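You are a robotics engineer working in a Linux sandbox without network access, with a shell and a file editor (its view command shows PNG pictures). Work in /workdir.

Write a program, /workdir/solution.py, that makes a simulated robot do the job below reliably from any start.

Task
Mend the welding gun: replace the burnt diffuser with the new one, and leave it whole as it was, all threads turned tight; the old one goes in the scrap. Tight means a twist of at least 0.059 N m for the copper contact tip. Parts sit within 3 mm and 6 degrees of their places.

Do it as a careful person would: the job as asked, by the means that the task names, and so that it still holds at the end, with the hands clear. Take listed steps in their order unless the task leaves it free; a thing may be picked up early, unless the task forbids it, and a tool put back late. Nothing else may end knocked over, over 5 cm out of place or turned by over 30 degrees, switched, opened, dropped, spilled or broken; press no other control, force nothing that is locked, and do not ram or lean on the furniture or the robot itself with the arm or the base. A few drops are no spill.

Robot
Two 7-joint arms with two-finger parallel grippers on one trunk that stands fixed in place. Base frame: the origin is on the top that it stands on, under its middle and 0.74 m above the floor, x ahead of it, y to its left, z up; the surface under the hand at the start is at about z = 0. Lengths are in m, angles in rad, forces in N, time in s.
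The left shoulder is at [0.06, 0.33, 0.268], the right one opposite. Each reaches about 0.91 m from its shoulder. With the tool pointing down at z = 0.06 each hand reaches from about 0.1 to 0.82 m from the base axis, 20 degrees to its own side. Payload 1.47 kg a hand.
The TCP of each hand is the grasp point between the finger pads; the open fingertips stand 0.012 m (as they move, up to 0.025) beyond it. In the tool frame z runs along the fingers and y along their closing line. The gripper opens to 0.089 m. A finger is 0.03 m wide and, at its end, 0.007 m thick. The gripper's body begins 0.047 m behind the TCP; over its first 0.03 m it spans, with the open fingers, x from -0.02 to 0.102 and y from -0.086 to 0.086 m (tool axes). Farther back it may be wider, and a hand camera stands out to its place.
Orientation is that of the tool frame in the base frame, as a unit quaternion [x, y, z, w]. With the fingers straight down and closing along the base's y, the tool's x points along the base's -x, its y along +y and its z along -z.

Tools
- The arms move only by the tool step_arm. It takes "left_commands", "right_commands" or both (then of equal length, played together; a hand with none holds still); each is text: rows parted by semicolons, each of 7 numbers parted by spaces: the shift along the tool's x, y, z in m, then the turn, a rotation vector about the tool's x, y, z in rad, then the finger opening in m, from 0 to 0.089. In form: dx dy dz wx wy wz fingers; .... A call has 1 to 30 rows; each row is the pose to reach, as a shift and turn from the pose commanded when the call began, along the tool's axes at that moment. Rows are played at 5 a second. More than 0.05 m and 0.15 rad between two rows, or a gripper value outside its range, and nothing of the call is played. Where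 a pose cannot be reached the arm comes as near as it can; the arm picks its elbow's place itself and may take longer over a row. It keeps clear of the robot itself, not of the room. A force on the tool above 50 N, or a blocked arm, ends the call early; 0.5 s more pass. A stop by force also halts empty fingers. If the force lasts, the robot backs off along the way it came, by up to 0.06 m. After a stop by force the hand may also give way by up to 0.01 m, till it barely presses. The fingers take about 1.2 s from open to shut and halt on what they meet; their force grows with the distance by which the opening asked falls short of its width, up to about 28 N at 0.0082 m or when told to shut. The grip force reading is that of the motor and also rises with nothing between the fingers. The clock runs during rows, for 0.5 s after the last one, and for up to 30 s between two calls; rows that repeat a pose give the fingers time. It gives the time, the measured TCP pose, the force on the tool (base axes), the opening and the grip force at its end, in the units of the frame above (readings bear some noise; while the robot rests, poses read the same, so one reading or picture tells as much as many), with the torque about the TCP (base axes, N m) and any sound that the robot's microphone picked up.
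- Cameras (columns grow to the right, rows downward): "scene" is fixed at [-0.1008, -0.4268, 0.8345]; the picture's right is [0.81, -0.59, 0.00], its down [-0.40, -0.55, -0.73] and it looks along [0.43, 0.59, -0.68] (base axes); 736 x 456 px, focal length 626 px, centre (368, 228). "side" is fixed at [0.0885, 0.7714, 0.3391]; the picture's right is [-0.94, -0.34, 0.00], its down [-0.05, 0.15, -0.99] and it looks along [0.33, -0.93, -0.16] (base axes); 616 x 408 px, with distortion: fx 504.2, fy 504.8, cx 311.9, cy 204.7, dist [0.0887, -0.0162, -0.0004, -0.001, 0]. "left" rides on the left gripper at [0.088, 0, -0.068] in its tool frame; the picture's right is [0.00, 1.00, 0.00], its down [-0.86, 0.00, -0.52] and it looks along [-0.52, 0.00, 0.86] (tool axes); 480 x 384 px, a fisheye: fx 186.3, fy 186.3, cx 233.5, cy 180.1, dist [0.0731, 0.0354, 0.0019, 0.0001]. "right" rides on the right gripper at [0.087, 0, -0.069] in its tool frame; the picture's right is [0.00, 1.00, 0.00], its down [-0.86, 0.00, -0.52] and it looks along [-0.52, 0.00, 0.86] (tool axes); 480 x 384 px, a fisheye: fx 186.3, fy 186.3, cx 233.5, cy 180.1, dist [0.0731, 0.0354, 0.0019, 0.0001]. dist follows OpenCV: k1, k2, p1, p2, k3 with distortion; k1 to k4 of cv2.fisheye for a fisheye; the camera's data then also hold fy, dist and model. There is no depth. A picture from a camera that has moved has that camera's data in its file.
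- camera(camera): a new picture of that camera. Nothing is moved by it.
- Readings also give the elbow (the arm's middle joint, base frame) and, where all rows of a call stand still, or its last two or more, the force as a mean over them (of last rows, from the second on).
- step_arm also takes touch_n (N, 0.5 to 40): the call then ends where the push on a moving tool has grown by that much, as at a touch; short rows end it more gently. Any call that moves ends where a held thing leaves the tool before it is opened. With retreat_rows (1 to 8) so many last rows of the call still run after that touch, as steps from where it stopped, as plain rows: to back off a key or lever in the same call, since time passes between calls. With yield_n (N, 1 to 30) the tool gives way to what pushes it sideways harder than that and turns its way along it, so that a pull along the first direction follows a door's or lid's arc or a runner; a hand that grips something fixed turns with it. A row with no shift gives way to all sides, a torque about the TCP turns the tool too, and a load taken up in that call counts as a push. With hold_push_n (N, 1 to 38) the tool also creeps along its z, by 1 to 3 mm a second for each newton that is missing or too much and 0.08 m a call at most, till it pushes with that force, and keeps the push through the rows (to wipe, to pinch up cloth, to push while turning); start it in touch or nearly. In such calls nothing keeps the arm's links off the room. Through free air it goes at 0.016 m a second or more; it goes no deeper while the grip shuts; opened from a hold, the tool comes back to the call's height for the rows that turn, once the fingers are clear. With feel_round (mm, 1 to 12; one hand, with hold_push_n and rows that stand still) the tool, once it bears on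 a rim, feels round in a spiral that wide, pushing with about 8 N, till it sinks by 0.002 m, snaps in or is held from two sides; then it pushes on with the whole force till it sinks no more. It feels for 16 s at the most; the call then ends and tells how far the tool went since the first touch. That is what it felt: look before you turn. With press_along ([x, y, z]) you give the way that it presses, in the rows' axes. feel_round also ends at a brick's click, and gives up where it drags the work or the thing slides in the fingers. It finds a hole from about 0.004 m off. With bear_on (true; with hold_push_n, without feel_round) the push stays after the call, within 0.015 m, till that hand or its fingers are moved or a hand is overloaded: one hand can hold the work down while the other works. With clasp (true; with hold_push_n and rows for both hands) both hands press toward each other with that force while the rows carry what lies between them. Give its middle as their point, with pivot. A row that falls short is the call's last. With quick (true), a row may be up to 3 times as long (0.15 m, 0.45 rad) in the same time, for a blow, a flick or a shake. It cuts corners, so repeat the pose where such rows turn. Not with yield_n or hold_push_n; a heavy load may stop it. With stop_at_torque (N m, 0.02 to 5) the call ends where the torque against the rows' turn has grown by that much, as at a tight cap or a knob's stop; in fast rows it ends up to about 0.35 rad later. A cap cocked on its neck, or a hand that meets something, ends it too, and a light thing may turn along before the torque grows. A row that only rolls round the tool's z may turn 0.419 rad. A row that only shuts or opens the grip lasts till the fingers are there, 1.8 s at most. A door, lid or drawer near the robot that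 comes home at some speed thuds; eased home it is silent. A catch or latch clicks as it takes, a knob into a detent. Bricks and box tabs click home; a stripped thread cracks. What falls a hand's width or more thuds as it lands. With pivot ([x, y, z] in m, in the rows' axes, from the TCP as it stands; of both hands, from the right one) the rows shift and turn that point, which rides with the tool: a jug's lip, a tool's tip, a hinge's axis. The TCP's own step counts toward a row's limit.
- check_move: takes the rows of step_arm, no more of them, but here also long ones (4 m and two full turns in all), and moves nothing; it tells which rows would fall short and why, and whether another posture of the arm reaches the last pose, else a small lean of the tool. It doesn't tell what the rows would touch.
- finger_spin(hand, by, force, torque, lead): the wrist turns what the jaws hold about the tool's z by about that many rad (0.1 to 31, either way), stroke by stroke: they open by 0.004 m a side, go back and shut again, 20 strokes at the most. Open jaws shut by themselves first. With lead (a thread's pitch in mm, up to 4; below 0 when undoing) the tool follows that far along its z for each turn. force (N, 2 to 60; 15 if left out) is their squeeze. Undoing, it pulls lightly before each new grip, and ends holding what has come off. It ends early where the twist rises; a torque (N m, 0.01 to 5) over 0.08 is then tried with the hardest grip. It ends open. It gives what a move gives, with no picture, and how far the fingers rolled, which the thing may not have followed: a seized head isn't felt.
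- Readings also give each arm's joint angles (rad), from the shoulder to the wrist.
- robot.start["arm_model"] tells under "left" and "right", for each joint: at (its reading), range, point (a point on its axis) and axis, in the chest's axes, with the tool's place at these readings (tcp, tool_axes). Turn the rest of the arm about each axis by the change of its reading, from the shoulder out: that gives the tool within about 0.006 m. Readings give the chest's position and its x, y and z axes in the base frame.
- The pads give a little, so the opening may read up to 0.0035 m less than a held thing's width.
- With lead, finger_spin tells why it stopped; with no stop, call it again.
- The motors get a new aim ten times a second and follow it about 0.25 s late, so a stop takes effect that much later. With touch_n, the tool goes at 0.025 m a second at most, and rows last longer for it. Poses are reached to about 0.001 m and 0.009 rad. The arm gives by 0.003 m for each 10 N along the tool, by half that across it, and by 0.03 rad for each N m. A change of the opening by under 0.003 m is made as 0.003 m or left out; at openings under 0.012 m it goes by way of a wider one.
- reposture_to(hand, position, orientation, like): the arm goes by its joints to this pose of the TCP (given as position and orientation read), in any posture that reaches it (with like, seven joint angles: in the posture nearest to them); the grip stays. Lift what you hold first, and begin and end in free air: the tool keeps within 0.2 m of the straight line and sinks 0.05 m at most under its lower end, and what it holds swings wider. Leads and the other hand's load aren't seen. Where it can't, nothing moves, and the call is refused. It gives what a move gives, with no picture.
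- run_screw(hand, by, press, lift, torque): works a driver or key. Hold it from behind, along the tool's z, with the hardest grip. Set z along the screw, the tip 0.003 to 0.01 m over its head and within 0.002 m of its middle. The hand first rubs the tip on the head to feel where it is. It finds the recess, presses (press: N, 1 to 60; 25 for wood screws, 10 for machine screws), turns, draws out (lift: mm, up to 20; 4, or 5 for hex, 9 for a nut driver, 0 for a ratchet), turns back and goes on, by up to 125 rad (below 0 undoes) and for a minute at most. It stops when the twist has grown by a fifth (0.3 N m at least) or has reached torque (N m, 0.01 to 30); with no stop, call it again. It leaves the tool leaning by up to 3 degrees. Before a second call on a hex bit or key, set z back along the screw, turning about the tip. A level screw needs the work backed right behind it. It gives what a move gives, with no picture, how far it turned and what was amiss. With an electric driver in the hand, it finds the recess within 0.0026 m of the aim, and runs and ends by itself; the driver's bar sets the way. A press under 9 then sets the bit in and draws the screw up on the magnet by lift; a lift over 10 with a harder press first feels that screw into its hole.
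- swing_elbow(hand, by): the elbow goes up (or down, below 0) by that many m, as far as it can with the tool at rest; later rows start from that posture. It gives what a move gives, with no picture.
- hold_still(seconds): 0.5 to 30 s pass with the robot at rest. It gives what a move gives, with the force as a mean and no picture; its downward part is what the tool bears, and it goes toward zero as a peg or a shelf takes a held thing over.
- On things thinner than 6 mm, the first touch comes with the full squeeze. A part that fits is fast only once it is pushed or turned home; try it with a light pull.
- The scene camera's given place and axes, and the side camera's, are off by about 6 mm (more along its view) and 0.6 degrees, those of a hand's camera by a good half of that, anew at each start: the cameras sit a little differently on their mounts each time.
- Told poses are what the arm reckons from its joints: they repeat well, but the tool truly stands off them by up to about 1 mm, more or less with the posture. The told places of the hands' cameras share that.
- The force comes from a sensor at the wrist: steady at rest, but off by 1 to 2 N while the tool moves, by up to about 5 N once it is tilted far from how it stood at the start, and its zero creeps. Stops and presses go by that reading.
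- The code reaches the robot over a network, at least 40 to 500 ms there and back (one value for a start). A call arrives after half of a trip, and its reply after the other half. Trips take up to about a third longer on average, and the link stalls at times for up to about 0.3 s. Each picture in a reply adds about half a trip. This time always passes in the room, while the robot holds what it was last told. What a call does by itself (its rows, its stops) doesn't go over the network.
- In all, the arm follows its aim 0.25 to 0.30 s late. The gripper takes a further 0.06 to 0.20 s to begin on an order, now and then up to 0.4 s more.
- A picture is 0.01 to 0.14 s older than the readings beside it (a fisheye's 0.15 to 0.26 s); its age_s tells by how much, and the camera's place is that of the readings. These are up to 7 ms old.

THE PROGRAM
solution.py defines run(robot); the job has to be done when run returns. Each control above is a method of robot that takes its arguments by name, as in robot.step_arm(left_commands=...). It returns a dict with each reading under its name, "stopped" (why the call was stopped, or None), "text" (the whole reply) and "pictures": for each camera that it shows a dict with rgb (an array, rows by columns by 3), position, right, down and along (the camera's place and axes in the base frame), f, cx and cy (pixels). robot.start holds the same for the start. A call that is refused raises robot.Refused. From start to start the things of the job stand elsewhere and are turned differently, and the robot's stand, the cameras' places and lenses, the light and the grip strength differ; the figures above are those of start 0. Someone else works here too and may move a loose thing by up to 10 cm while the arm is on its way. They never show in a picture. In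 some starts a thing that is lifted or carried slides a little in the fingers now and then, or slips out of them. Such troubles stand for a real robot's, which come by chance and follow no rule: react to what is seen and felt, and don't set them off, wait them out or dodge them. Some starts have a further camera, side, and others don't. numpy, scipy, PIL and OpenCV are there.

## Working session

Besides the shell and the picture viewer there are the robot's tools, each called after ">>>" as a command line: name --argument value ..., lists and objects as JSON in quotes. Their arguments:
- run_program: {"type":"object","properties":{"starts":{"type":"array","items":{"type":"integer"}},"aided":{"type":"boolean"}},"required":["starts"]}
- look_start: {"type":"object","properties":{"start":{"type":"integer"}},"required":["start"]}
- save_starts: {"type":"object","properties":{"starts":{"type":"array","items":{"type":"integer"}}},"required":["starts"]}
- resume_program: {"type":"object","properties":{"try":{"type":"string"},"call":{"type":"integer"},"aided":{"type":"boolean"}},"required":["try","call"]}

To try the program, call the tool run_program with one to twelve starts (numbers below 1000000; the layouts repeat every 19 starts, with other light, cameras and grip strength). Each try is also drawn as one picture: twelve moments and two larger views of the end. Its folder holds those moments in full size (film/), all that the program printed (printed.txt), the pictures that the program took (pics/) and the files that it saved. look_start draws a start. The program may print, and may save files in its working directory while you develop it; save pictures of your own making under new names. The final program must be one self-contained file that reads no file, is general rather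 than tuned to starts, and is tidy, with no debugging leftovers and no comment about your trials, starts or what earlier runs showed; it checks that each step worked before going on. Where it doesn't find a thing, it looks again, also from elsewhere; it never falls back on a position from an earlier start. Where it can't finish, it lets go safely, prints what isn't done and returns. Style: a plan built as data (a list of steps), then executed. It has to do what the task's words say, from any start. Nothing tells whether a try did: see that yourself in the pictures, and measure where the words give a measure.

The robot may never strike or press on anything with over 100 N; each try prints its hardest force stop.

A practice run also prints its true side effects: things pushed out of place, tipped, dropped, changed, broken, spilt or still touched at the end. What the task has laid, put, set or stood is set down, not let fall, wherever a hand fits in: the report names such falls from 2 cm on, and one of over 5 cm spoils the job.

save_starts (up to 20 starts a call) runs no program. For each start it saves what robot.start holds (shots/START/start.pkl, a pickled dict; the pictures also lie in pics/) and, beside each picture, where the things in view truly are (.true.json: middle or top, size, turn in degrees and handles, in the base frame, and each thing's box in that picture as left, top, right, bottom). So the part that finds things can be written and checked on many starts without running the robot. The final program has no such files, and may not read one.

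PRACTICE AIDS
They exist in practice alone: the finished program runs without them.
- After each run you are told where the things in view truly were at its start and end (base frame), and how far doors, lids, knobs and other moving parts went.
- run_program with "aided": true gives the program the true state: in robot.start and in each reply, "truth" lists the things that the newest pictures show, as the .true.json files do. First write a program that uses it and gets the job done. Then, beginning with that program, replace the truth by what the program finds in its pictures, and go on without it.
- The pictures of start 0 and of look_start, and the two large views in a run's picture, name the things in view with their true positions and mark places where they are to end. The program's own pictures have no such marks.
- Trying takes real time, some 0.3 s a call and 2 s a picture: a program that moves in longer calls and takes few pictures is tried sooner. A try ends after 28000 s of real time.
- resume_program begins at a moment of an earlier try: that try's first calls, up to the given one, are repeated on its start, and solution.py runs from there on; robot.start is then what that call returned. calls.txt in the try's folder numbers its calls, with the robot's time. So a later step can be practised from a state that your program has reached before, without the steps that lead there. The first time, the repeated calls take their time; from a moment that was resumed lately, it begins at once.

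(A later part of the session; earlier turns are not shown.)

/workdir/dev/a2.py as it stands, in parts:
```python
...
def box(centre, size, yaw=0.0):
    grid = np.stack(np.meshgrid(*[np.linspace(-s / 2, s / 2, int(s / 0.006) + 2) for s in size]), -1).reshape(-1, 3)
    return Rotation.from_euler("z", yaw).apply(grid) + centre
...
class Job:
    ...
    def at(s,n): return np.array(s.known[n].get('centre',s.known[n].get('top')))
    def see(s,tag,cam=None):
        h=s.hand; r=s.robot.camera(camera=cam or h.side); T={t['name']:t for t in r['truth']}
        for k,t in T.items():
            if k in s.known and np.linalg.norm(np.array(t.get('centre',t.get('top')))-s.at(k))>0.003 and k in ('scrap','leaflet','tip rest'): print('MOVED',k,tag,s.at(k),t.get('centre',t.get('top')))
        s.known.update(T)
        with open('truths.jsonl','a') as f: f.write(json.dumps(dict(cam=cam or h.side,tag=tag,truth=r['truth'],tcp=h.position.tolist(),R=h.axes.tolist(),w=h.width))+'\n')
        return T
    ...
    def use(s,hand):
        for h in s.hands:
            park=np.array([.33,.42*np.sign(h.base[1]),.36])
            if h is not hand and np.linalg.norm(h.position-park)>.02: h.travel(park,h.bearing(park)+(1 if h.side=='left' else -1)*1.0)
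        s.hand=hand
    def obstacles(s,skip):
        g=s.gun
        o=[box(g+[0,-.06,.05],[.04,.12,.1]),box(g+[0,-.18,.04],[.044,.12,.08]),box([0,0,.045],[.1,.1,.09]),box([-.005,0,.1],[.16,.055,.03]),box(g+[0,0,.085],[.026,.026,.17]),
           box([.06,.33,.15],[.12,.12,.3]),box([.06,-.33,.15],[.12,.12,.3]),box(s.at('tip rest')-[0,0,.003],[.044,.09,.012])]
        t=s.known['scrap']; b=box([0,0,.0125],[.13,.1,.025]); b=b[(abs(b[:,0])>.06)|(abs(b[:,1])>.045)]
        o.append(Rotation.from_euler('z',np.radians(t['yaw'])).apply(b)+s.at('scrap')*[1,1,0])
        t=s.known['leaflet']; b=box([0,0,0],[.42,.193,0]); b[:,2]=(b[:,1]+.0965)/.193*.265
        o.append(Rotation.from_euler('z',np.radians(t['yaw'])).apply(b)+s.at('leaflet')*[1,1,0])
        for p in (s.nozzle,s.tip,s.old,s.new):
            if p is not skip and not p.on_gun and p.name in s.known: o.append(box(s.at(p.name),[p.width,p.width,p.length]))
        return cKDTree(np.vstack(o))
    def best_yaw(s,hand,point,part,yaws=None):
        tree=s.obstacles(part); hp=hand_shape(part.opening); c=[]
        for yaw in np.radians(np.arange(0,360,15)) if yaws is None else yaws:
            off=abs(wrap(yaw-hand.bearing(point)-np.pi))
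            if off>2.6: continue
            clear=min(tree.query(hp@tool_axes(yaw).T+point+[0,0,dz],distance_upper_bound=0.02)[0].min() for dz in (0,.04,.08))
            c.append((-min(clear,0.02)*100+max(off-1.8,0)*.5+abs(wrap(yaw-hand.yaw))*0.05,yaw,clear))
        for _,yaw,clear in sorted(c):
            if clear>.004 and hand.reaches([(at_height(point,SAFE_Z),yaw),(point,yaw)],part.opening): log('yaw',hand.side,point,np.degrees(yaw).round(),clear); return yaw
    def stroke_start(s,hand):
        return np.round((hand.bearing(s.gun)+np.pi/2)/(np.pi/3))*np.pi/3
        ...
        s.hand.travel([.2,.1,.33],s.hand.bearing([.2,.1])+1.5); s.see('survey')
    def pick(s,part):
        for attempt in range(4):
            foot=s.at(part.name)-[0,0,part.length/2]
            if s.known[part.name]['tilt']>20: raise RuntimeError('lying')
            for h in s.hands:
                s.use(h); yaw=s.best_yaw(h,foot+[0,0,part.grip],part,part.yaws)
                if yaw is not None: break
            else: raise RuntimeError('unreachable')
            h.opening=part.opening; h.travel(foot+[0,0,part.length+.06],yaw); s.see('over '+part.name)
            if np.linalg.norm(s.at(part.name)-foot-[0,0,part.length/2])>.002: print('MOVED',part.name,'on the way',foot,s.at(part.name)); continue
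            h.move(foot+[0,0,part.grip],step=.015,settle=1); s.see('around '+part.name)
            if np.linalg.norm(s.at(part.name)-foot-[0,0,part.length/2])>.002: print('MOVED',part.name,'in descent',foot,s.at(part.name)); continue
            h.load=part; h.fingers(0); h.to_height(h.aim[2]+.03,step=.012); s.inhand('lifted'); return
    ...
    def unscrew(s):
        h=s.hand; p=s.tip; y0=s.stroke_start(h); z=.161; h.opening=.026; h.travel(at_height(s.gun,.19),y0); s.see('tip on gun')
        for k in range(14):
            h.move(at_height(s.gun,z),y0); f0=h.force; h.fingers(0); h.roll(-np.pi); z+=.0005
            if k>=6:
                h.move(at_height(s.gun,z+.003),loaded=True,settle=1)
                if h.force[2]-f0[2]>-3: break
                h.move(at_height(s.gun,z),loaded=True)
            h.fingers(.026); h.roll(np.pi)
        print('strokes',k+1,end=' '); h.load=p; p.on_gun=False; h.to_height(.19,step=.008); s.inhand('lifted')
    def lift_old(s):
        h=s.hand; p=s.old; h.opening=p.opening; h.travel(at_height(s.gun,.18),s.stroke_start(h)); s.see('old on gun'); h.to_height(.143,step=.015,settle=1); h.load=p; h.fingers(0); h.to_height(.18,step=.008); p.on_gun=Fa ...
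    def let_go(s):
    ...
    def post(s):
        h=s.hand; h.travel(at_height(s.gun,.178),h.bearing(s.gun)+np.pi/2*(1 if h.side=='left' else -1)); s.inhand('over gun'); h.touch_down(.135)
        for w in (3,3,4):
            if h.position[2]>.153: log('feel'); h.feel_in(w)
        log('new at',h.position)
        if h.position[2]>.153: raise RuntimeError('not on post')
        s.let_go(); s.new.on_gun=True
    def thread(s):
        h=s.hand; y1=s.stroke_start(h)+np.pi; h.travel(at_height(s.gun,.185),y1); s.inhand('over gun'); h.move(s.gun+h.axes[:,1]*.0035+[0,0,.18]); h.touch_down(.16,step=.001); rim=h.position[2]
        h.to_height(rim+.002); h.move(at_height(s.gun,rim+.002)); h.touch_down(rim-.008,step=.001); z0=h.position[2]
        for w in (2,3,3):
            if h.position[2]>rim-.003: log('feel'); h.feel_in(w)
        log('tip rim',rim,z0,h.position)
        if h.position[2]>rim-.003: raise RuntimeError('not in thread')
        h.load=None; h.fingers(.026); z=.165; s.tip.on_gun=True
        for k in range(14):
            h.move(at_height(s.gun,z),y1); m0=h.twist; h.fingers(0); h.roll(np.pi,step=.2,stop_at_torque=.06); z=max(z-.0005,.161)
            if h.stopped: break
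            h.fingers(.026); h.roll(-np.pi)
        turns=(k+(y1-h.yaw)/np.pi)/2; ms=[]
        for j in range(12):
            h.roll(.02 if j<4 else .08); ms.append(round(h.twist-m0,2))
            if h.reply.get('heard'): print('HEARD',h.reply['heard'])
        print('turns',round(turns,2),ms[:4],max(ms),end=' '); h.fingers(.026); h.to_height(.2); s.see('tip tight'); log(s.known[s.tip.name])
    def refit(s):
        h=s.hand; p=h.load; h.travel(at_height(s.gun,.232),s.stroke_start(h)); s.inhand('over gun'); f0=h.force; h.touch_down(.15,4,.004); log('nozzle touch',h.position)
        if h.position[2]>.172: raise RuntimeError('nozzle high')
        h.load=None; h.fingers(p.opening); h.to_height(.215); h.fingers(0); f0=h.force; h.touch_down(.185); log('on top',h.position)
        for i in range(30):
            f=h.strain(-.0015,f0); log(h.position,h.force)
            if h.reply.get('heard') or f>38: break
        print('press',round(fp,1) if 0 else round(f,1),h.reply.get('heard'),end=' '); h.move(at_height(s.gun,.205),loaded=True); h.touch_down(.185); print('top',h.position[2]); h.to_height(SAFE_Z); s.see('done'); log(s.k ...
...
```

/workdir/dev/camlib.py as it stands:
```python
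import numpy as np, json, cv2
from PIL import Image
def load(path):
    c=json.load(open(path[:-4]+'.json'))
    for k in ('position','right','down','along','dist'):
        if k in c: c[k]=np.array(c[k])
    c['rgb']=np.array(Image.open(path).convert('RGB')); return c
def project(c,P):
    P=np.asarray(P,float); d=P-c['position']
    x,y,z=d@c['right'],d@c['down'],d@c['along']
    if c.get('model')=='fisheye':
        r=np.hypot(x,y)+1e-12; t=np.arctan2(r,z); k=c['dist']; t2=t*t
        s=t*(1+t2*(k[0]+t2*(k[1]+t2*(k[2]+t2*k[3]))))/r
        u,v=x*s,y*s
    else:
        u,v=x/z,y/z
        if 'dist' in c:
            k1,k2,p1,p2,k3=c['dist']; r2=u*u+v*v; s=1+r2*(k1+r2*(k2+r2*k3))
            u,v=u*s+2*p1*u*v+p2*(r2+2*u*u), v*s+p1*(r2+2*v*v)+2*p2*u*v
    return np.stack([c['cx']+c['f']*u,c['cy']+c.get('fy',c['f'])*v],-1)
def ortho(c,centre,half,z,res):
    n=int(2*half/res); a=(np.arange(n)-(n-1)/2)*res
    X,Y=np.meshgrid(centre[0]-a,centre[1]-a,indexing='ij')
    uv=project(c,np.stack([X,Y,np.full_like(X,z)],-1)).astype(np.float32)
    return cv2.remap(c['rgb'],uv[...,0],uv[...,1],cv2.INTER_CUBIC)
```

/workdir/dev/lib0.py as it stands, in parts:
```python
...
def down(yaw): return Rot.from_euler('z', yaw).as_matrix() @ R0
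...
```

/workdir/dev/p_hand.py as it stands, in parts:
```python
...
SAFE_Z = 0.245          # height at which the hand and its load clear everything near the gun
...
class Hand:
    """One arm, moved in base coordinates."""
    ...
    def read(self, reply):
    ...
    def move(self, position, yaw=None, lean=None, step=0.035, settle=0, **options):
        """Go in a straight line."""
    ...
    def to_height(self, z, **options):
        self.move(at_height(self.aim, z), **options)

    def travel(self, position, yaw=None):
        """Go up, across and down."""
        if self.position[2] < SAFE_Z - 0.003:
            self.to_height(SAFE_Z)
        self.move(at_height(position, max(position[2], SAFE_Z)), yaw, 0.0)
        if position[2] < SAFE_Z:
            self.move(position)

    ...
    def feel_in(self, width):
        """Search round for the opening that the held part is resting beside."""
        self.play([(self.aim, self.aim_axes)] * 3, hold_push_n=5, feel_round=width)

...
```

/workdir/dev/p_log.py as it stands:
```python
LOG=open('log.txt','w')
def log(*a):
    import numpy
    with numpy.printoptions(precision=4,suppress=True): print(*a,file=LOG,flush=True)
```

```bash
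cd /workdir && python3 - <<'E'
s=open('dev/p_hand.py').read()
s=s.replace('''    def travel(self, position, yaw=None):
        """Go up, across and down."""
        if self.position[2] < SAFE_Z - 0.003:
            self.to_height(SAFE_Z)
        self.move(''','''    def rise_clear(self):
        """Go up to the travelling height, and bring back an elbow that has swung to the side."""
        if self.position[2] < SAFE_Z - 0.003:
            self.to_height(SAFE_Z)
        joints = self.reply[self.side + "_joint angles"]
        if abs(joints[2]) > 0.5:
            log('reposture', joints)  #DEV
            self.to_height(max(self.aim[2], 0.29))
            mirror, bearing = np.sign(self.base[1]), self.bearing(self.aim)
            upright = [-mirror * bearing, joints[1], 0, joints[3], 0, joints[5], mirror * (self.yaw - bearing - np.pi)]
            try:
                self.read(self.robot.reposture_to(
                    hand=self.side, position=self.aim.tolist(), like=upright,
                    orientation=Rotation.from_matrix(self.aim_axes).as_quat().tolist()))
            except self.robot.Refused as e:
                log('refused', e)  #DEV
                pass
            log('   ->', self.reply[self.side + "_joint angles"])  #DEV

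    def travel(self, position, yaw=None):
        """Go up, across and down."""
        self.rise_clear()
        self.move(''')
open('dev/p_hand.py','w').write(s)
s=open('dev/a2.py').read()
s=s.replace("box([0,0,.045],[.1,.1,.09]),box([-.005,0,.1],[.16,.055,.03]),","").replace("box([.06,.33,.15],[.12,.12,.3]),box([.06,-.33,.15],[.12,.12,.3]),","")
s=s.replace("if off>2.6: continue","if off>2.85: continue").replace("max(off-1.8,0)*.5","max(off-1.6,0)*1.0").replace("        tree=s.obstacles(part); hp","        hand.rise_clear(); tree=s.obstacles(part); hp")
s=s.replace("    def pick(s,part):","    def able(s,*pts):\n        return sorted([h for h in s.hands if all(np.linalg.norm(p[:2]-h.base)<.64 for p in pts)],key=lambda h:h is not s.hand)\n    def pick(s,part):")
s=s.replace("for h in s.hands:\n                s.use(h); yaw","for h in s.able(foot):\n                s.use(h); yaw")
s=s.replace("h=s.hand; p=s.tip; y0=s.stroke_start(h); z=.161","s.use(s.able(s.gun,s.at('tip rest'))[0]); h=s.hand; p=s.tip; y0=s.stroke_start(h); z=.161")
s=s.replace("h=s.hand; p=s.old;","s.use(s.able(s.gun,s.at('scrap'))[0]); h=s.hand; p=s.old;")
s=s.replace("        if h.position[2]>.172: raise","        for w in (3,3,4):\n            if h.position[2]>.172: log('feel'); h.feel_in(w)\n        if h.position[2]>.172: raise")
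s=s.replace("for j in range(12):","for j in range(3):").replace("MOVED',k,tag","MOVED',k,tag")
open('dev/a2.py','w').write(s)
E
cat dev/p_log.py dev/p_hand.py dev/a2.py > solution.py
```

```text
(no output)
```

>>> run_program --starts '[1,12,9,10,13,14,15,16,17,18,3,7]' --aided true

```text
start 1: the program ran to its end; ended at 470 s after 289 calls; force stops 0; side effects: none; picture: runs/018_start1/film.png
truly, at the start (base frame, m): new diffuser middle [0.086, -0.052, 0.01], turned 109.0 degrees; copper contact tip middle [0.225, 0.0, 0.146], turned -90.0 degrees; gas nozzle middle [0.225, 0.0, 0.134], turned -90.0 degrees; scrap top [0.11, 0.102, 0.004], turned -88.0 degrees; tip rest middle [0.33, -0.15, 0.009], turned -90.0 degrees; leaflet middle [0.526, -0.012, 0.133], turned -84.0 degrees
truly, at the end (base frame, m): new diffuser middle [0.225, 0.0, 0.124], turned 104.0 degrees; copper contact tip middle [0.225, 0.0, 0.146], turned -79.0 degrees; gas nozzle middle [0.225, 0.0, 0.134], turned -61.0 degrees; burnt diffuser middle [0.111, 0.102, 0.014], turned -60.0 degrees; scrap top [0.11, 0.102, 0.004], turned -88.0 degrees; scrap tray middle [0.11, 0.102, 0.013], turned -88.0 degrees; tip rest middle [0.33, -0.15, 0.009], turned -90.0 degrees; leaflet middle [0.526, -0.012, 0.133], turned -84.0 degrees; welding wire carton middle [0.59, -0.46, 0.03], turned -94.0 degrees
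pull 15.5 5 strokes 8 turns 4.31 [0.3, 0.35, 0.36] 0.36 press 15.3 snap top 0.1946

start 12: the program ran to its end; ended at 285 s after 212 calls; force stops 0; side effects: none; picture: runs/018_start12/film.png
truly, at the start (base frame, m): new diffuser middle [0.05, 0.18, 0.01], turned -100.0 degrees; copper contact tip middle [0.225, 0.05, 0.146], turned -90.0 degrees; gas nozzle middle [0.225, 0.05, 0.134], turned -90.0 degrees; scrap top [0.312, 0.12, 0.004], turned -143.0 degrees; leaflet middle [0.554, 0.007, 0.133], turned -95.0 degrees; tip rest middle [0.33, -0.1, 0.009], turned -90.0 degrees; scrap tray middle [0.312, 0.12, 0.013], turned -143.0 degrees
truly, at the end (base frame, m): new diffuser middle [0.05, 0.18, 0.01], turned -100.0 degrees; copper contact tip middle [0.331, -0.076, 0.03], turned -120.0 degrees; gas nozzle middle [0.15, 0.12, 0.036], turned -104.0 degrees; burnt diffuser middle [0.313, 0.119, 0.014], turned -45.0 degrees; scrap top [0.312, 0.12, 0.004], turned -143.0 degrees; welding wire carton middle [0.59, -0.41, 0.03], turned -94.0 degrees; tip dip tin middle [0.61, 0.45, 0.028], turned -78.0 degrees
pull 16.3 6 strokes 8 FAILED RuntimeError('unreachable')

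start 9: the program ran to its end; ended at 442 s after 273 calls; force stops 0; side effects: none; picture: runs/018_start9/film.png
truly, at the start (base frame, m): new diffuser middle [0.164, 0.067, 0.01], turned -38.0 degrees; copper contact tip middle [0.225, 0.0, 0.146], turned -90.0 degrees; gas nozzle middle [0.225, 0.0, 0.134], turned -90.0 degrees; scrap top [0.235, 0.25, 0.004], turned -90.0 degrees; leaflet middle [0.548, -0.075, 0.133], turned -78.0 degrees; tip rest middle [0.33, -0.15, 0.009], turned -90.0 degrees; scrap tray middle [0.235, 0.25, 0.013], turned -90.0 degrees
truly, at the end (base frame, m): new diffuser middle [0.225, 0.0, 0.124], turned -105.0 degrees; copper contact tip middle [0.225, 0.0, 0.146], turned -78.0 degrees; gas nozzle middle [0.312, 0.087, 0.013], turned 176.0 degrees; burnt diffuser middle [0.235, 0.25, 0.014], turned 120.0 degrees; scrap top [0.235, 0.25, 0.004], turned -90.0 degrees; tip rest middle [0.33, -0.15, 0.009], turned -90.0 degrees; leaflet middle [0.548, -0.075, 0.133], turned -78.0 degrees; scrap tray middle [0.235, 0.25, 0.013], turned -90.0 degrees; welding wire carton middle [0.59, -0.46, 0.03], turned -94.0 degrees
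pull 13.5 6 strokes 8 SLID over gun copper contact tip [-1.1  0.6  2.4] 0 0.0141
turns 4.31 [0.32, 0.37, 0.32] 0.37 DROPPED the gas nozzle slipped out of the fingers 434.9 [0.3084 0.0405 0.1962] None
[0.312, 0.087, 0.013] 90
[0.312, 0.087, 0.013] 90

start 10: the program ran to its end; ended at 460 s after 284 calls; force stops 1, the hardest at 52 N; side effects: none; picture: runs/018_start10/film.png
truly, at the start (base frame, m): new diffuser middle [0.147, -0.032, 0.01], turned -146.0 degrees; copper contact tip middle [0.275, 0.0, 0.146], turned -90.0 degrees; gas nozzle middle [0.275, 0.0, 0.134], turned -90.0 degrees; scrap top [0.207, 0.131, 0.004], turned 69.0 degrees; leaflet middle [0.573, -0.094, 0.133], turned -74.0 degrees; scrap tray middle [0.207, 0.131, 0.013], turned 69.0 degrees; tip rest middle [0.38, -0.15, 0.009], turned -90.0 degrees
truly, at the end (base frame, m): new diffuser middle [0.276, 0.0, 0.124], turned 126.0 degrees; copper contact tip middle [0.275, 0.0, 0.146], turned -78.0 degrees; gas nozzle middle [0.276, 0.0, 0.134], turned -90.0 degrees; burnt diffuser middle [0.208, 0.13, 0.014], turned -11.0 degrees; scrap top [0.207, 0.131, 0.004], turned 69.0 degrees; scrap tray middle [0.207, 0.131, 0.013], turned 69.0 degrees; tip rest middle [0.38, -0.15, 0.009], turned -90.0 degrees; leaflet middle [0.573, -0.094, 0.133], turned -74.0 degrees
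pull 16.2 6 strokes 8 turns 4.31 [0.27, 0.34, 0.36] 0.36 FAILED Trouble('the left hand did not get where it was sent')

start 13: the program ran to its end; ended at 289 s after 175 calls; force stops 1, the hardest at 50 N; side effects: none; picture: runs/018_start13/film.png
truly, at the start (base frame, m): new diffuser middle [0.222, -0.118, 0.01], turned -120.0 degrees; copper contact tip middle [0.275, -0.15, 0.146], turned -90.0 degrees; gas nozzle middle [0.275, -0.15, 0.134], turned -90.0 degrees; scrap top [0.337, -0.033, 0.004], turned -155.0 degrees; leaflet middle [0.544, -0.139, 0.133], turned -89.0 degrees; scrap tray middle [0.337, -0.033, 0.013], turned -155.0 degrees; tip rest middle [0.38, -0.3, 0.009], turned -90.0 degrees
truly, at the end (base frame, m): new diffuser middle [0.222, -0.118, 0.01], turned -120.0 degrees; gas nozzle middle [0.371, -0.16, 0.036], turned 65.0 degrees; burnt diffuser middle [0.338, -0.033, 0.014], turned -75.0 degrees; scrap top [0.337, -0.033, 0.004], turned -155.0 degrees; scrap tray middle [0.337, -0.033, 0.013], turned -155.0 degrees; tip rest middle [0.38, -0.3, 0.009], turned -90.0 degrees; leaflet middle [0.544, -0.139, 0.133], turned -89.0 degrees
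pull 17.5 6 strokes 8 FAILED Trouble('the right hand did not get where it was sent')

start 14: the program ran to its end; ended at 438 s after 302 calls; force stops 0; side effects: none; picture: runs/018_start14/film.png
truly, at the start (base frame, m): new diffuser middle [0.19, -0.001, 0.01], turned -6.0 degrees; copper contact tip middle [0.275, -0.05, 0.146], turned -90.0 degrees; gas nozzle middle [0.275, -0.05, 0.134], turned -90.0 degrees; scrap top [0.232, 0.155, 0.004], turned 84.0 degrees; tip rest middle [0.38, -0.2, 0.009], turned -90.0 degrees; leaflet middle [0.596, -0.107, 0.133], turned -83.0 degrees; scrap tray middle [0.232, 0.155, 0.013], turned 84.0 degrees
truly, at the end (base frame, m): new diffuser middle [0.275, -0.05, 0.124], turned -37.0 degrees; copper contact tip middle [0.275, -0.05, 0.146], turned 102.0 degrees; gas nozzle middle [0.275, -0.05, 0.134], turned -90.0 degrees; burnt diffuser middle [0.231, 0.155, 0.014], turned 60.0 degrees; scrap top [0.232, 0.155, 0.004], turned 84.0 degrees; tip rest middle [0.38, -0.2, 0.009], turned -90.0 degrees; scrap tray middle [0.232, 0.155, 0.013], turned 84.0 degrees; leaflet middle [0.596, -0.107, 0.133], turned -83.0 degrees
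pull 15.1 7 strokes 9 turns 4.31 [0.26, 0.33, 0.3] 0.33 press 18.5 snap top 0.1948

start 15: the program ran to its end; ended at 452 s after 291 calls; force stops 0; side effects: none; picture: runs/018_start15/film.png
truly, at the start (base frame, m): new diffuser middle [0.427, 0.065, 0.01], turned -167.0 degrees; copper contact tip middle [0.275, 0.05, 0.146], turned -90.0 degrees; gas nozzle middle [0.275, 0.05, 0.134], turned -90.0 degrees; scrap top [0.217, 0.168, 0.004], turned 144.0 degrees; tip rest middle [0.38, -0.1, 0.009], turned -90.0 degrees; scrap tray middle [0.217, 0.168, 0.013], turned 144.0 degrees; leaflet middle [0.626, -0.031, 0.133], turned -94.0 degrees
truly, at the end (base frame, m): new diffuser middle [0.275, 0.05, 0.124], turned 172.0 degrees; copper contact tip middle [0.275, 0.05, 0.146], turned -78.0 degrees; gas nozzle middle [0.276, 0.05, 0.134], turned -90.0 degrees; burnt diffuser middle [0.218, 0.167, 0.014], turned -106.0 degrees; scrap top [0.217, 0.168, 0.004], turned 144.0 degrees; scrap tray middle [0.217, 0.168, 0.013], turned 144.0 degrees; tip rest middle [0.38, -0.1, 0.009], turned -90.0 degrees; leaflet middle [0.626, -0.031, 0.133], turned -94.0 degrees
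pull 16.3 6 strokes 8 turns 4.31 [0.31, 0.32, 0.34] 0.34 press 20.0 snap top 0.1943

start 16: the program ran to its end; ended at 462 s after 289 calls; force stops 0; side effects: none; picture: runs/018_start16/film.png
truly, at the start (base frame, m): new diffuser middle [0.307, 0.028, 0.01], turned 31.0 degrees; copper contact tip middle [0.275, -0.05, 0.146], turned -90.0 degrees; gas nozzle middle [0.275, -0.05, 0.134], turned -90.0 degrees; scrap top [0.163, 0.034, 0.004], turned 131.0 degrees; scrap tray middle [0.163, 0.034, 0.013], turned 131.0 degrees; tip rest middle [0.38, -0.2, 0.009], turned -90.0 degrees
truly, at the end (base frame, m): new diffuser middle [0.275, -0.05, 0.124], turned -166.0 degrees; copper contact tip middle [0.275, -0.05, 0.146], turned -78.0 degrees; gas nozzle middle [0.275, -0.05, 0.134], turned -90.0 degrees; burnt diffuser middle [0.163, 0.034, 0.014], turned -46.0 degrees; scrap top [0.163, 0.034, 0.004], turned 131.0 degrees; scrap tray middle [0.163, 0.034, 0.013], turned 131.0 degrees; tip rest middle [0.38, -0.2, 0.009], turned -90.0 degrees; leaflet middle [0.581, -0.157, 0.133], turned -76.0 degrees
pull 14.7 6 strokes 8 turns 4.31 [0.26, 0.31, 0.37] 0.37 press 13.9 snap top 0.1946

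start 17: the program ran to its end; ended at 407 s after 286 calls; force stops 1, the hardest at 50 N; side effects: gas nozzle is still touched; picture: runs/018_start17/film.png
truly, at the start (base frame, m): new diffuser middle [0.352, -0.073, 0.01], turned 40.0 degrees; copper contact tip middle [0.225, 0.0, 0.146], turned -90.0 degrees; gas nozzle middle [0.225, 0.0, 0.134], turned -90.0 degrees; scrap top [0.278, 0.092, 0.004], turned -85.0 degrees; leaflet middle [0.526, -0.109, 0.133], turned -101.0 degrees; tip rest middle [0.33, -0.15, 0.009], turned -90.0 degrees; scrap tray middle [0.278, 0.092, 0.013], turned -85.0 degrees
truly, at the end (base frame, m): new diffuser middle [0.225, 0.0, 0.124], turned -9.0 degrees; copper contact tip middle [0.225, 0.0, 0.146], turned -79.0 degrees; gas nozzle middle [0.225, 0.0, 0.134], turned -165.0 degrees; burnt diffuser middle [0.277, 0.092, 0.014], turned 120.0 degrees; scrap top [0.278, 0.092, 0.004], turned -85.0 degrees; scrap tray middle [0.278, 0.092, 0.013], turned -85.0 degrees; tip rest middle [0.33, -0.15, 0.009], turned -90.0 degrees; leaflet middle [0.526, -0.109, 0.133], turned -101.0 degrees; welding wire carton middle [0.59, -0.46, 0.03], turned -94.0 degrees
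pull 16.6 7 strokes 8 turns 4.31 [0.29, 0.32, 0.34] 0.34 FAILED Trouble('the left hand did not get where it was sent')

start 18: the program ran to its end; ended at 487 s after 290 calls; force stops 0; side effects: none; picture: runs/018_start18/film.png
truly, at the start (base frame, m): new diffuser middle [0.125, 0.059, 0.01], turned -134.0 degrees; copper contact tip middle [0.275, 0.05, 0.146], turned -90.0 degrees; gas nozzle middle [0.275, 0.05, 0.134], turned -90.0 degrees; scrap top [0.331, 0.144, 0.004], turned 102.0 degrees; scrap tray middle [0.331, 0.144, 0.013], turned 102.0 degrees; tip dip tin middle [0.66, 0.45, 0.028], turned -78.0 degrees; leaflet middle [0.608, -0.009, 0.133], turned -102.0 degrees; tip rest middle [0.38, -0.1, 0.009], turned -90.0 degrees
truly, at the end (base frame, m): new diffuser middle [0.276, 0.05, 0.124], turned -158.0 degrees; copper contact tip middle [0.275, 0.05, 0.146], turned -78.0 degrees; gas nozzle middle [0.275, 0.05, 0.134], turned -105.0 degrees; burnt diffuser middle [0.332, 0.144, 0.014], turned 13.0 degrees; scrap top [0.331, 0.144, 0.004], turned 102.0 degrees; scrap tray middle [0.331, 0.144, 0.013], turned 102.0 degrees; tip rest middle [0.38, -0.1, 0.009], turned -90.0 degrees; leaflet middle [0.608, -0.009, 0.133], turned -102.0 degrees
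pull 15.8 6 strokes 8 turns 4.3 [0.24, 0.3, 0.35] 0.35 press 19.5 snap top 0.1943

start 3: the program ran to its end; ended at 445 s after 308 calls; force stops 0; side effects: none; picture: runs/018_start3/film.png
truly, at the start (base frame, m): new diffuser middle [0.227, 0.043, 0.01], turned -142.0 degrees; copper contact tip middle [0.175, -0.05, 0.146], turned -90.0 degrees; gas nozzle middle [0.175, -0.05, 0.134], turned -90.0 degrees; scrap top [0.185, 0.2, 0.004], turned -90.0 degrees; leaflet middle [0.486, -0.051, 0.133], turned -97.0 degrees; tip rest middle [0.28, -0.2, 0.009], turned -90.0 degrees; scrap tray middle [0.185, 0.2, 0.013], turned -90.0 degrees; tip dip tin middle [0.56, 0.35, 0.028], turned -78.0 degrees
truly, at the end (base frame, m): new diffuser middle [0.175, -0.05, 0.124], turned 86.0 degrees; copper contact tip middle [0.175, -0.05, 0.146], turned 102.0 degrees; gas nozzle middle [0.175, -0.05, 0.134], turned -91.0 degrees; burnt diffuser middle [0.186, 0.199, 0.014], turned -48.0 degrees; scrap top [0.185, 0.2, 0.004], turned -90.0 degrees; tip rest middle [0.28, -0.2, 0.009], turned -90.0 degrees; leaflet middle [0.486, -0.051, 0.133], turned -97.0 degrees; scrap tray middle [0.185, 0.2, 0.013], turned -90.0 degrees; welding wire carton middle [0.54, -0.51, 0.03], turned -94.0 degrees
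pull 14.9 6 strokes 9 turns 4.31 [0.3, 0.34, 0.37] 0.37 press 17.1 snap top 0.1943

start 7: the program ran to its end; ended at 437 s after 293 calls; force stops 1, the hardest at 50 N; side effects: gas nozzle is still touched; picture: runs/018_start7/film.png
truly, at the start (base frame, m): new diffuser middle [0.162, -0.053, 0.01], turned 119.0 degrees; copper contact tip middle [0.225, -0.1, 0.146], turned -90.0 degrees; gas nozzle middle [0.225, -0.1, 0.134], turned -90.0 degrees; scrap top [0.284, 0.053, 0.004], turned 100.0 degrees; tip rest middle [0.33, -0.25, 0.009], turned -90.0 degrees; leaflet middle [0.506, -0.032, 0.133], turned -91.0 degrees; scrap tray middle [0.284, 0.053, 0.013], turned 100.0 degrees
truly, at the end (base frame, m): new diffuser middle [0.225, -0.1, 0.124], turned 159.0 degrees; copper contact tip middle [0.225, -0.1, 0.146], turned -79.0 degrees; gas nozzle middle [0.225, -0.101, 0.134], turned -96.0 degrees; burnt diffuser middle [0.283, 0.052, 0.014], turned -30.0 degrees; scrap top [0.284, 0.053, 0.004], turned 100.0 degrees; scrap tray middle [0.284, 0.053, 0.013], turned 100.0 degrees; tip rest middle [0.33, -0.25, 0.009], turned -90.0 degrees; leaflet middle [0.506, -0.032, 0.133], turned -91.0 degrees; welding wire carton middle [0.59, -0.56, 0.03], turned -94.0 degrees
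pull 17.9 8 strokes 8 turns 4.31 [0.26, 0.32, 0.35] 0.35 FAILED Trouble('the left hand did not get where it was sent')
```

```bash
cd /workdir; for s in 10 17; do echo == $s; grep -A14 "^on top" runs/018_start$s/log.txt | cut -c1-200; done; echo == 13;  grep -B4 -A12 "^    right.*force on the tool r\|^    right.*above" runs/018_start13/log.txt | tail -22 | cut -c1-220; grep -c "^feel" runs/018_start*/log.txt | tr '\n' ' '; grep -h -A1 "^reposture" runs/018_start*/log.txt | head -12; grep -h refused runs/018_start*/log.txt
```

```text
== 10
on top [ 0.2751 -0.0003  0.2064]
[ 0.2753 -0.0006  0.2063] [1.1 0.1 2.4]
[ 0.2754 -0.0008  0.2062] [1.1 0.4 4.4]
[ 0.2752 -0.0011  0.2058] [1.1 0.8 6.9]
[ 0.2755 -0.001   0.2054] [0.9 0.5 8.6]
[ 0.2759 -0.0013  0.2048] [ 1.   0.6 10.1]
[ 0.2756 -0.0008  0.2008] [0.9 0.  5.8]
[ 0.2757 -0.0007  0.2007] [0.6 0.4 7.3]
[ 0.2761 -0.001   0.2006] [ 0.7  0.9 10.6]
[ 0.276  -0.0013  0.2004] [ 1.   1.1 12.1]
[ 0.2764 -0.0014  0.2   ] [ 0.6  1.  13.8]
[ 0.2772 -0.0015  0.1996] [ 0.7  1.5 16.7]
[ 0.2773 -0.0018  0.1994] [ 0.8  1.6 18.4]
[ 0.2774 -0.0023  0.199 ] [ 0.9  1.8 19.7]
[ 0.2773 -0.002   0.1989] [ 0.9  1.6 21.4]
== 17
on top [ 0.2253 -0.0004  0.2058]
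[ 0.2256 -0.0006  0.2058] [0.7 0.  2.7]
[ 0.2253 -0.0008  0.2055] [0.5 0.3 5.5]
[ 0.2257 -0.0007  0.2048] [0.4 0.3 6.7]
[ 0.2257 -0.0013  0.2043] [0.4 0.3 8.5]
[ 0.2258 -0.      0.2005] [0.2 0.2 4.8]
[ 0.2256 -0.0011  0.2003] [0.5 0.4 7.7]
[ 0.226  -0.0016  0.2   ] [-0.6  0.6  9.1]
[ 0.2256 -0.0016  0.1998] [-0.4  0.4 11. ]
[ 0.2259 -0.0025  0.1994] [-0.6  0.7 12.8]
[ 0.2262 -0.0024  0.1993] [-1.3  0.5 14.4]
[ 0.2256 -0.003   0.1987] [-0.7  0.6 17. ]
[ 0.2258 -0.0032  0.1984] [-1.   0.7 18.9]
[ 0.226  -0.0035  0.1982] [-1.3  0.8 20.5]
[ 0.2258 -0.0036  0.1978] [-0.8  0.6 21.5]
== 13
runs/018_start1/log.txt:1 runs/018_start10/log.txt:1 runs/018_start12/log.txt:0 runs/018_start13/log.txt:0 runs/018_start14/log.txt:2 runs/018_start15/log.txt:2 runs/018_start16/log.txt:1 runs/018_start17/log.txt:0 runs/018_start18/log.txt:1 runs/018_start3/log.txt:2 runs/018_start7/log.txt:1 runs/018_start9/log.txt:1 reposture [0.482, -0.419, 0.55, 2.335, 0.232, 1.176, 1.895]
   -> [1.051, -0.372, 0.049, 2.232, 0.016, 1.281, 2.084]
--
reposture [2.094, -0.56, -0.838, 2.327, -0.431, 1.241, -1.653]
   -> [1.054, -0.374, 0.045, 2.232, 0.017, 1.281, -2.047]
--
reposture [0.581, 0.218, 0.504, 1.751, -0.113, 1.203, 1.119]
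   -> [1.0, 0.178, 0.04, 1.642, -0.007, 1.323, 1.044]
--
reposture [0.318, -0.284, 0.773, 2.199, 0.216, 1.152, 1.916]
   -> [1.101, -0.22, 0.056, 2.096, 0.01, 1.265, 2.094]
reposture [0.325, -0.632, 0.593, 2.456, 0.354, 1.25, 1.772]
```

View /workdir/runs/018_start13/film.png

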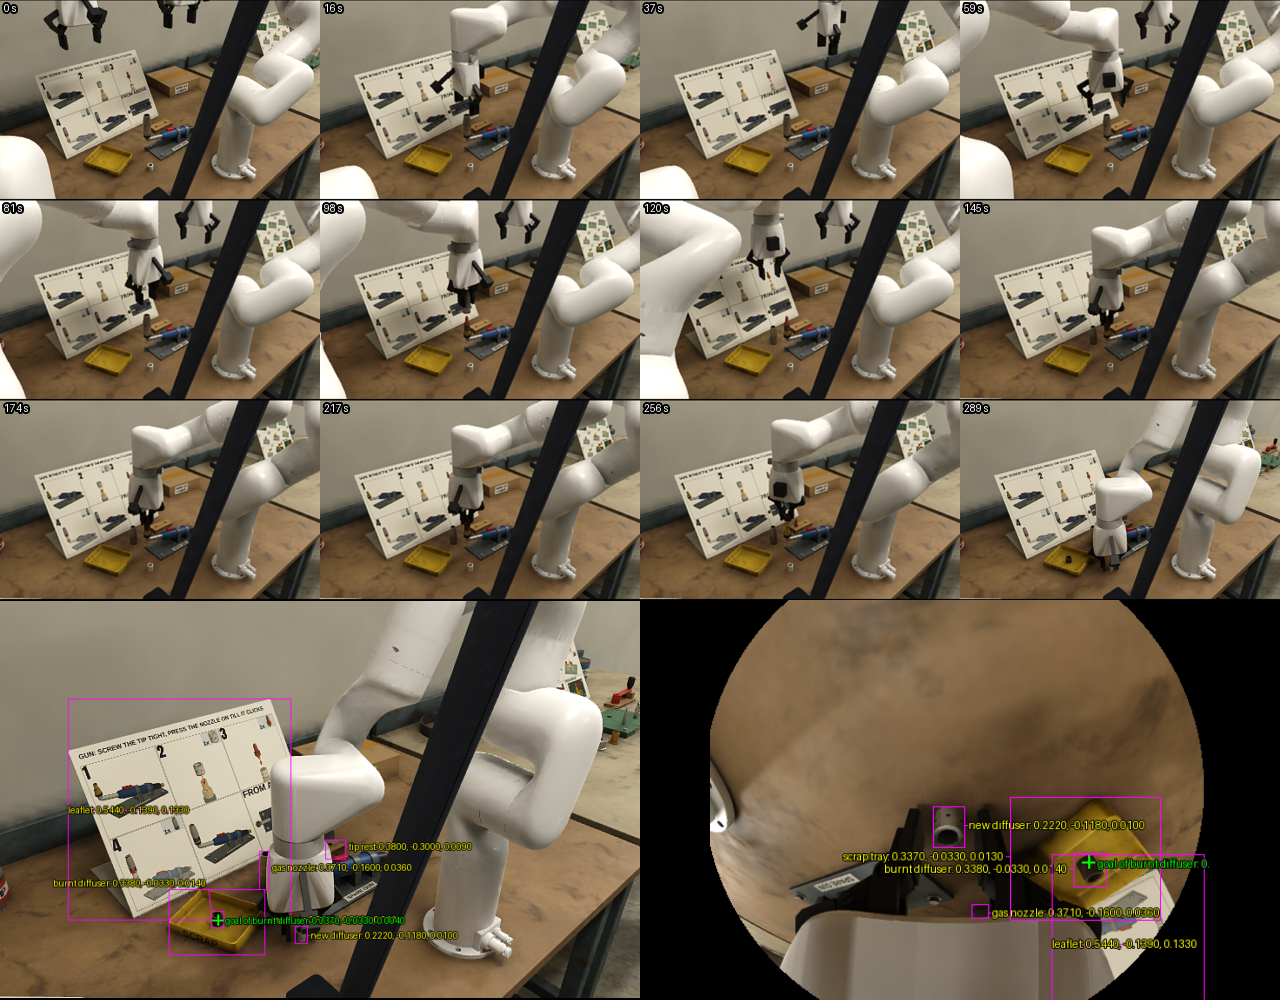

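```bash
cd /workdir && grep "^yaw\|^    right" runs/018_start13/log.txt | tail -3 | cut -c1-220; grep "^    left" runs/018_start10/log.txt | tail -2 | cut -c1-250; cat > dev/e13.py <<'E'
def run(robot):
    import pickle
    L=Hand(robot,'left'); R=Hand(robot,'right')
    out=[]
    L.move(np.array([.25,.10,.25]),np.radians(90))
    R.move(np.array([.25,-.17,.33]),np.radians(270))
    c=robot.start['pictures']['side']['position']; print(c)
    p=np.array([.2,.35,.25]); 
    p=c+robot.start['pictures']['side']['along']*.55; p[2]=.2; print(p)
    a=robot.start['pictures']['side']['along']; y=np.arctan2(a[1],a[0])
    for yaw,w in ((y+np.pi/2,.035),(y+np.pi,.035),(y+np.pi,.089),(y+np.pi,0.)):
        L.opening=w; L.move(p,yaw,settle=6); pic=robot.camera(camera='side')['pictures']['side']; out.append((pic,L.position,L.axes))
    pickle.dump(out,open('hand.pkl','wb'))
E
cat dev/p_log.py dev/p_hand.py dev/e13.py > solution.py
```

```text
    right 267.9 [ 0.3376 -0.0328  0.0329] 0.0188 None stopped in row 11 (right hand): the force on the tool changed by as much as was asked; the commanded pose now lies on the row's li
yaw right [ 0.222 -0.118  0.029] 330.0 0.00418508709746709
    right 289.0 [ 0.2223 -0.1181  0.0324] 0.0348 None stopped in row 5 (right hand): the force on the tool passed its limit at 50 N (the readings are from after the stop); the commande
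    left 437.3 [ 0.2751 -0.0003  0.2064] 0.0 None stopped in row 7 (left hand): the force on the tool changed by as much as was asked; the commanded pose now lies on the row's line
    left 460.3 [ 0.2765 -0.0011  0.1948] 0.0 snap stopped in row 2 (left hand): the force on the tool passed its limit at 52 N (the readings are from after the stop); the commanded
```

>>> run_program --starts '[0]' --aided true

```text
start 0: the program ran to its end; ended at 21 s after 10 calls; force stops 0; side effects: none; picture: runs/019_start0/film.png
truly, at the start (base frame, m): new diffuser middle [0.379, 0.004, 0.01], turned 100.0 degrees; copper contact tip middle [0.275, 0.05, 0.146], turned -90.0 degrees; gas nozzle middle [0.275, 0.05, 0.134], turned -90.0 degrees; scrap top [0.194, 0.104, 0.004], turned 170.0 degrees; tip rest middle [0.38, -0.1, 0.009], turned -90.0 degrees; leaflet middle [0.547, 0.015, 0.133], turned -91.0 degrees
truly, at the end (base frame, m): new diffuser middle [0.379, 0.004, 0.01], turned 100.0 degrees; copper contact tip middle [0.275, 0.05, 0.146], turned -90.0 degrees; gas nozzle middle [0.275, 0.05, 0.134], turned -90.0 degrees; scrap top [0.194, 0.104, 0.004], turned 170.0 degrees; scrap tray middle [0.194, 0.104, 0.013], turned 170.0 degrees; tip rest middle [0.38, -0.1, 0.009], turned -90.0 degrees; leaflet middle [0.547, 0.015, 0.133], turned -91.0 degrees
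[0.0885 0.7714 0.3391]
[0.27198 0.26045 0.2    ]
```

```bash
cd /workdir && python3 - <<'E'
import sys; sys.path.insert(0,'dev')
from camlib import *
import pickle
o=pickle.load(open('runs/019_start0/hand.pkl','rb'))
ims=[]
for k,(c,p,R) in enumerate(o):
    ax=R[:,0] if k==0 else R[:,1]; res=.0006
    X,Z=np.meshgrid(np.arange(-.12,.12,res) if k else np.arange(-.1,.14,res),np.arange(-.3,.04,res))
    uv=project(c,p+X[...,None]*ax+Z[...,None]*R[:,2]).astype(np.float32)
    im=cv2.remap(c['rgb'],uv[...,0],uv[...,1],cv2.INTER_CUBIC); im=(255*(im/255.)**.7).astype(np.uint8)
    gx=np.abs((X+.01)%.02-.01)<res/2; gz=np.abs((Z+.01)%.02-.01)<res/2
    im[gx&(np.arange(im.shape[0])[:,None]%4==0)]=(0,255,0); im[gz&(np.arange(im.shape[1])[None]%4==0)]=(0,255,0)
    im[np.abs(X)<res/2]=(255,0,0); im[np.abs(Z)<res/2]=(255,0,0); ims.append(im[:,:400])
Image.fromarray(np.hstack(ims)).save('view/a.png')
E
```

```text
(no output)
```

View /workdir/view/a.png

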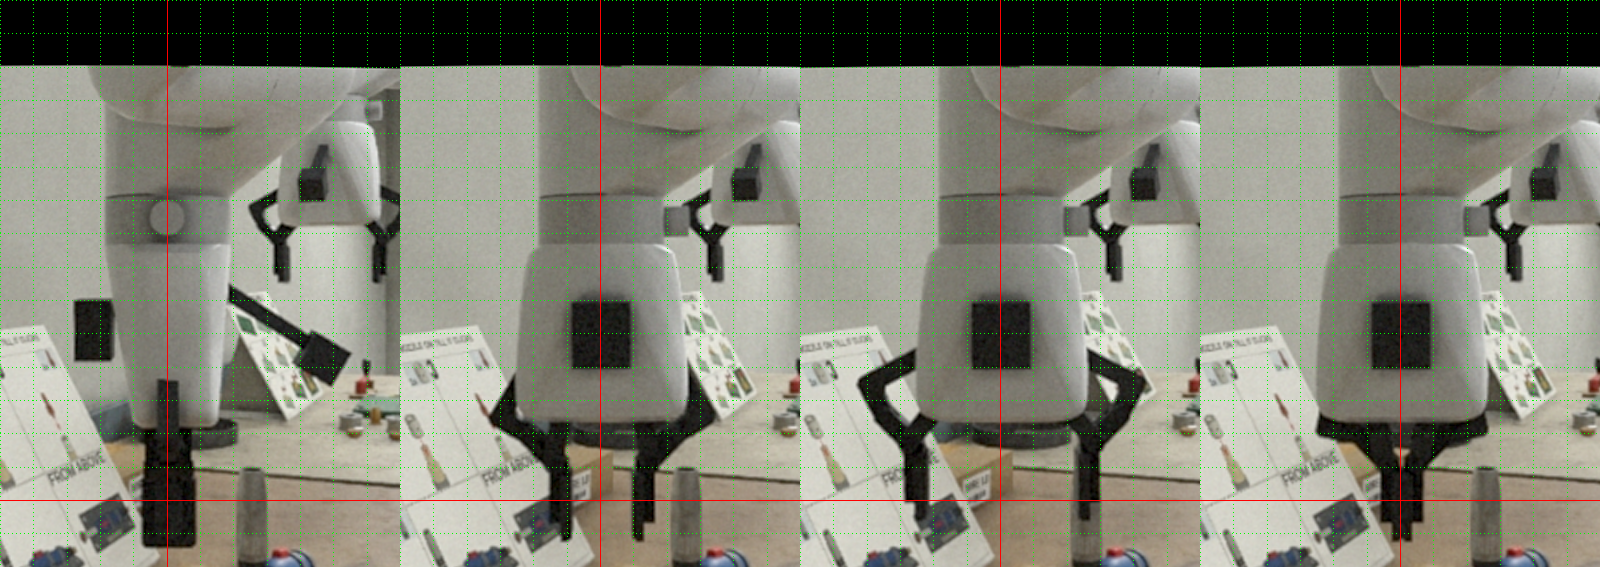

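```bash
cd /workdir && cat > dev/data.py <<'E'
import sys; sys.path.insert(0,'/workdir/dev')
from camlib import *
import glob,os
def shots(run):
    files=sorted([f for f in glob.glob(run+'/pics/*.png') if not os.path.basename(f).startswith('000_')],key=lambda f:int(os.path.basename(f).split('_')[0]))
    rec=[json.loads(l) for l in open(run+'/truths.jsonl')]
    out=[]
    for f,r in zip(files,rec):
        r['file']=f; r['T']={t['name']:t for t in r['truth']}; out.append(r)
    return out
def crop(r,name,half=45,scale=4):
    c=load(r['file']); t=r['T'][name]; uv=project(c,t.get('centre',t.get('top'))).astype(int)
    im=np.pad(c['rgb'],((200,200),(200,200),(0,0)))[uv[1]+200-half:uv[1]+200+half,uv[0]+200-half:uv[0]+200+half]
    return cv2.resize(im,None,fx=scale,fy=scale,interpolation=cv2.INTER_CUBIC)
def grid(ims,cols,out):
    h,w=ims[0].shape[:2]; ims=ims+[np.zeros_like(ims[0])]*(-len(ims)%cols)
    Image.fromarray(np.vstack([np.hstack(ims[i:i+cols]) for i in range(0,len(ims),cols)])).save(out)
E
python3 - <<'E'
import sys; sys.path.insert(0,'dev')
from data import *
ims=[]
for s in (9,1,15,18,3):
    S=shots(f'runs/018_start{s}')
    def g(tag,name,k=0,half=45):
        r=[r for r in S if r['tag']==tag and name in r['T'] and r['cam']!='scene']
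        return crop(r[k],name,half,110/half) if r else np.zeros((220,220,3),np.uint8)
    ims+=[g('calib','gas nozzle',1),g('over gas nozzle','gas nozzle'),g('over new diffuser','new diffuser',0,25),g('around new diffuser','new diffuser'),g('over copper contact tip','copper contact tip'),g('around copper contact tip','copper contact tip'),g('stands burnt diffuser','burnt diffuser',0,25),g('slipped','gas nozzle',0,35) if s==9 else g('tip on gun','copper contact tip')]
grid(ims,8,'view/a.png')
E
```

```text
(no output)
```

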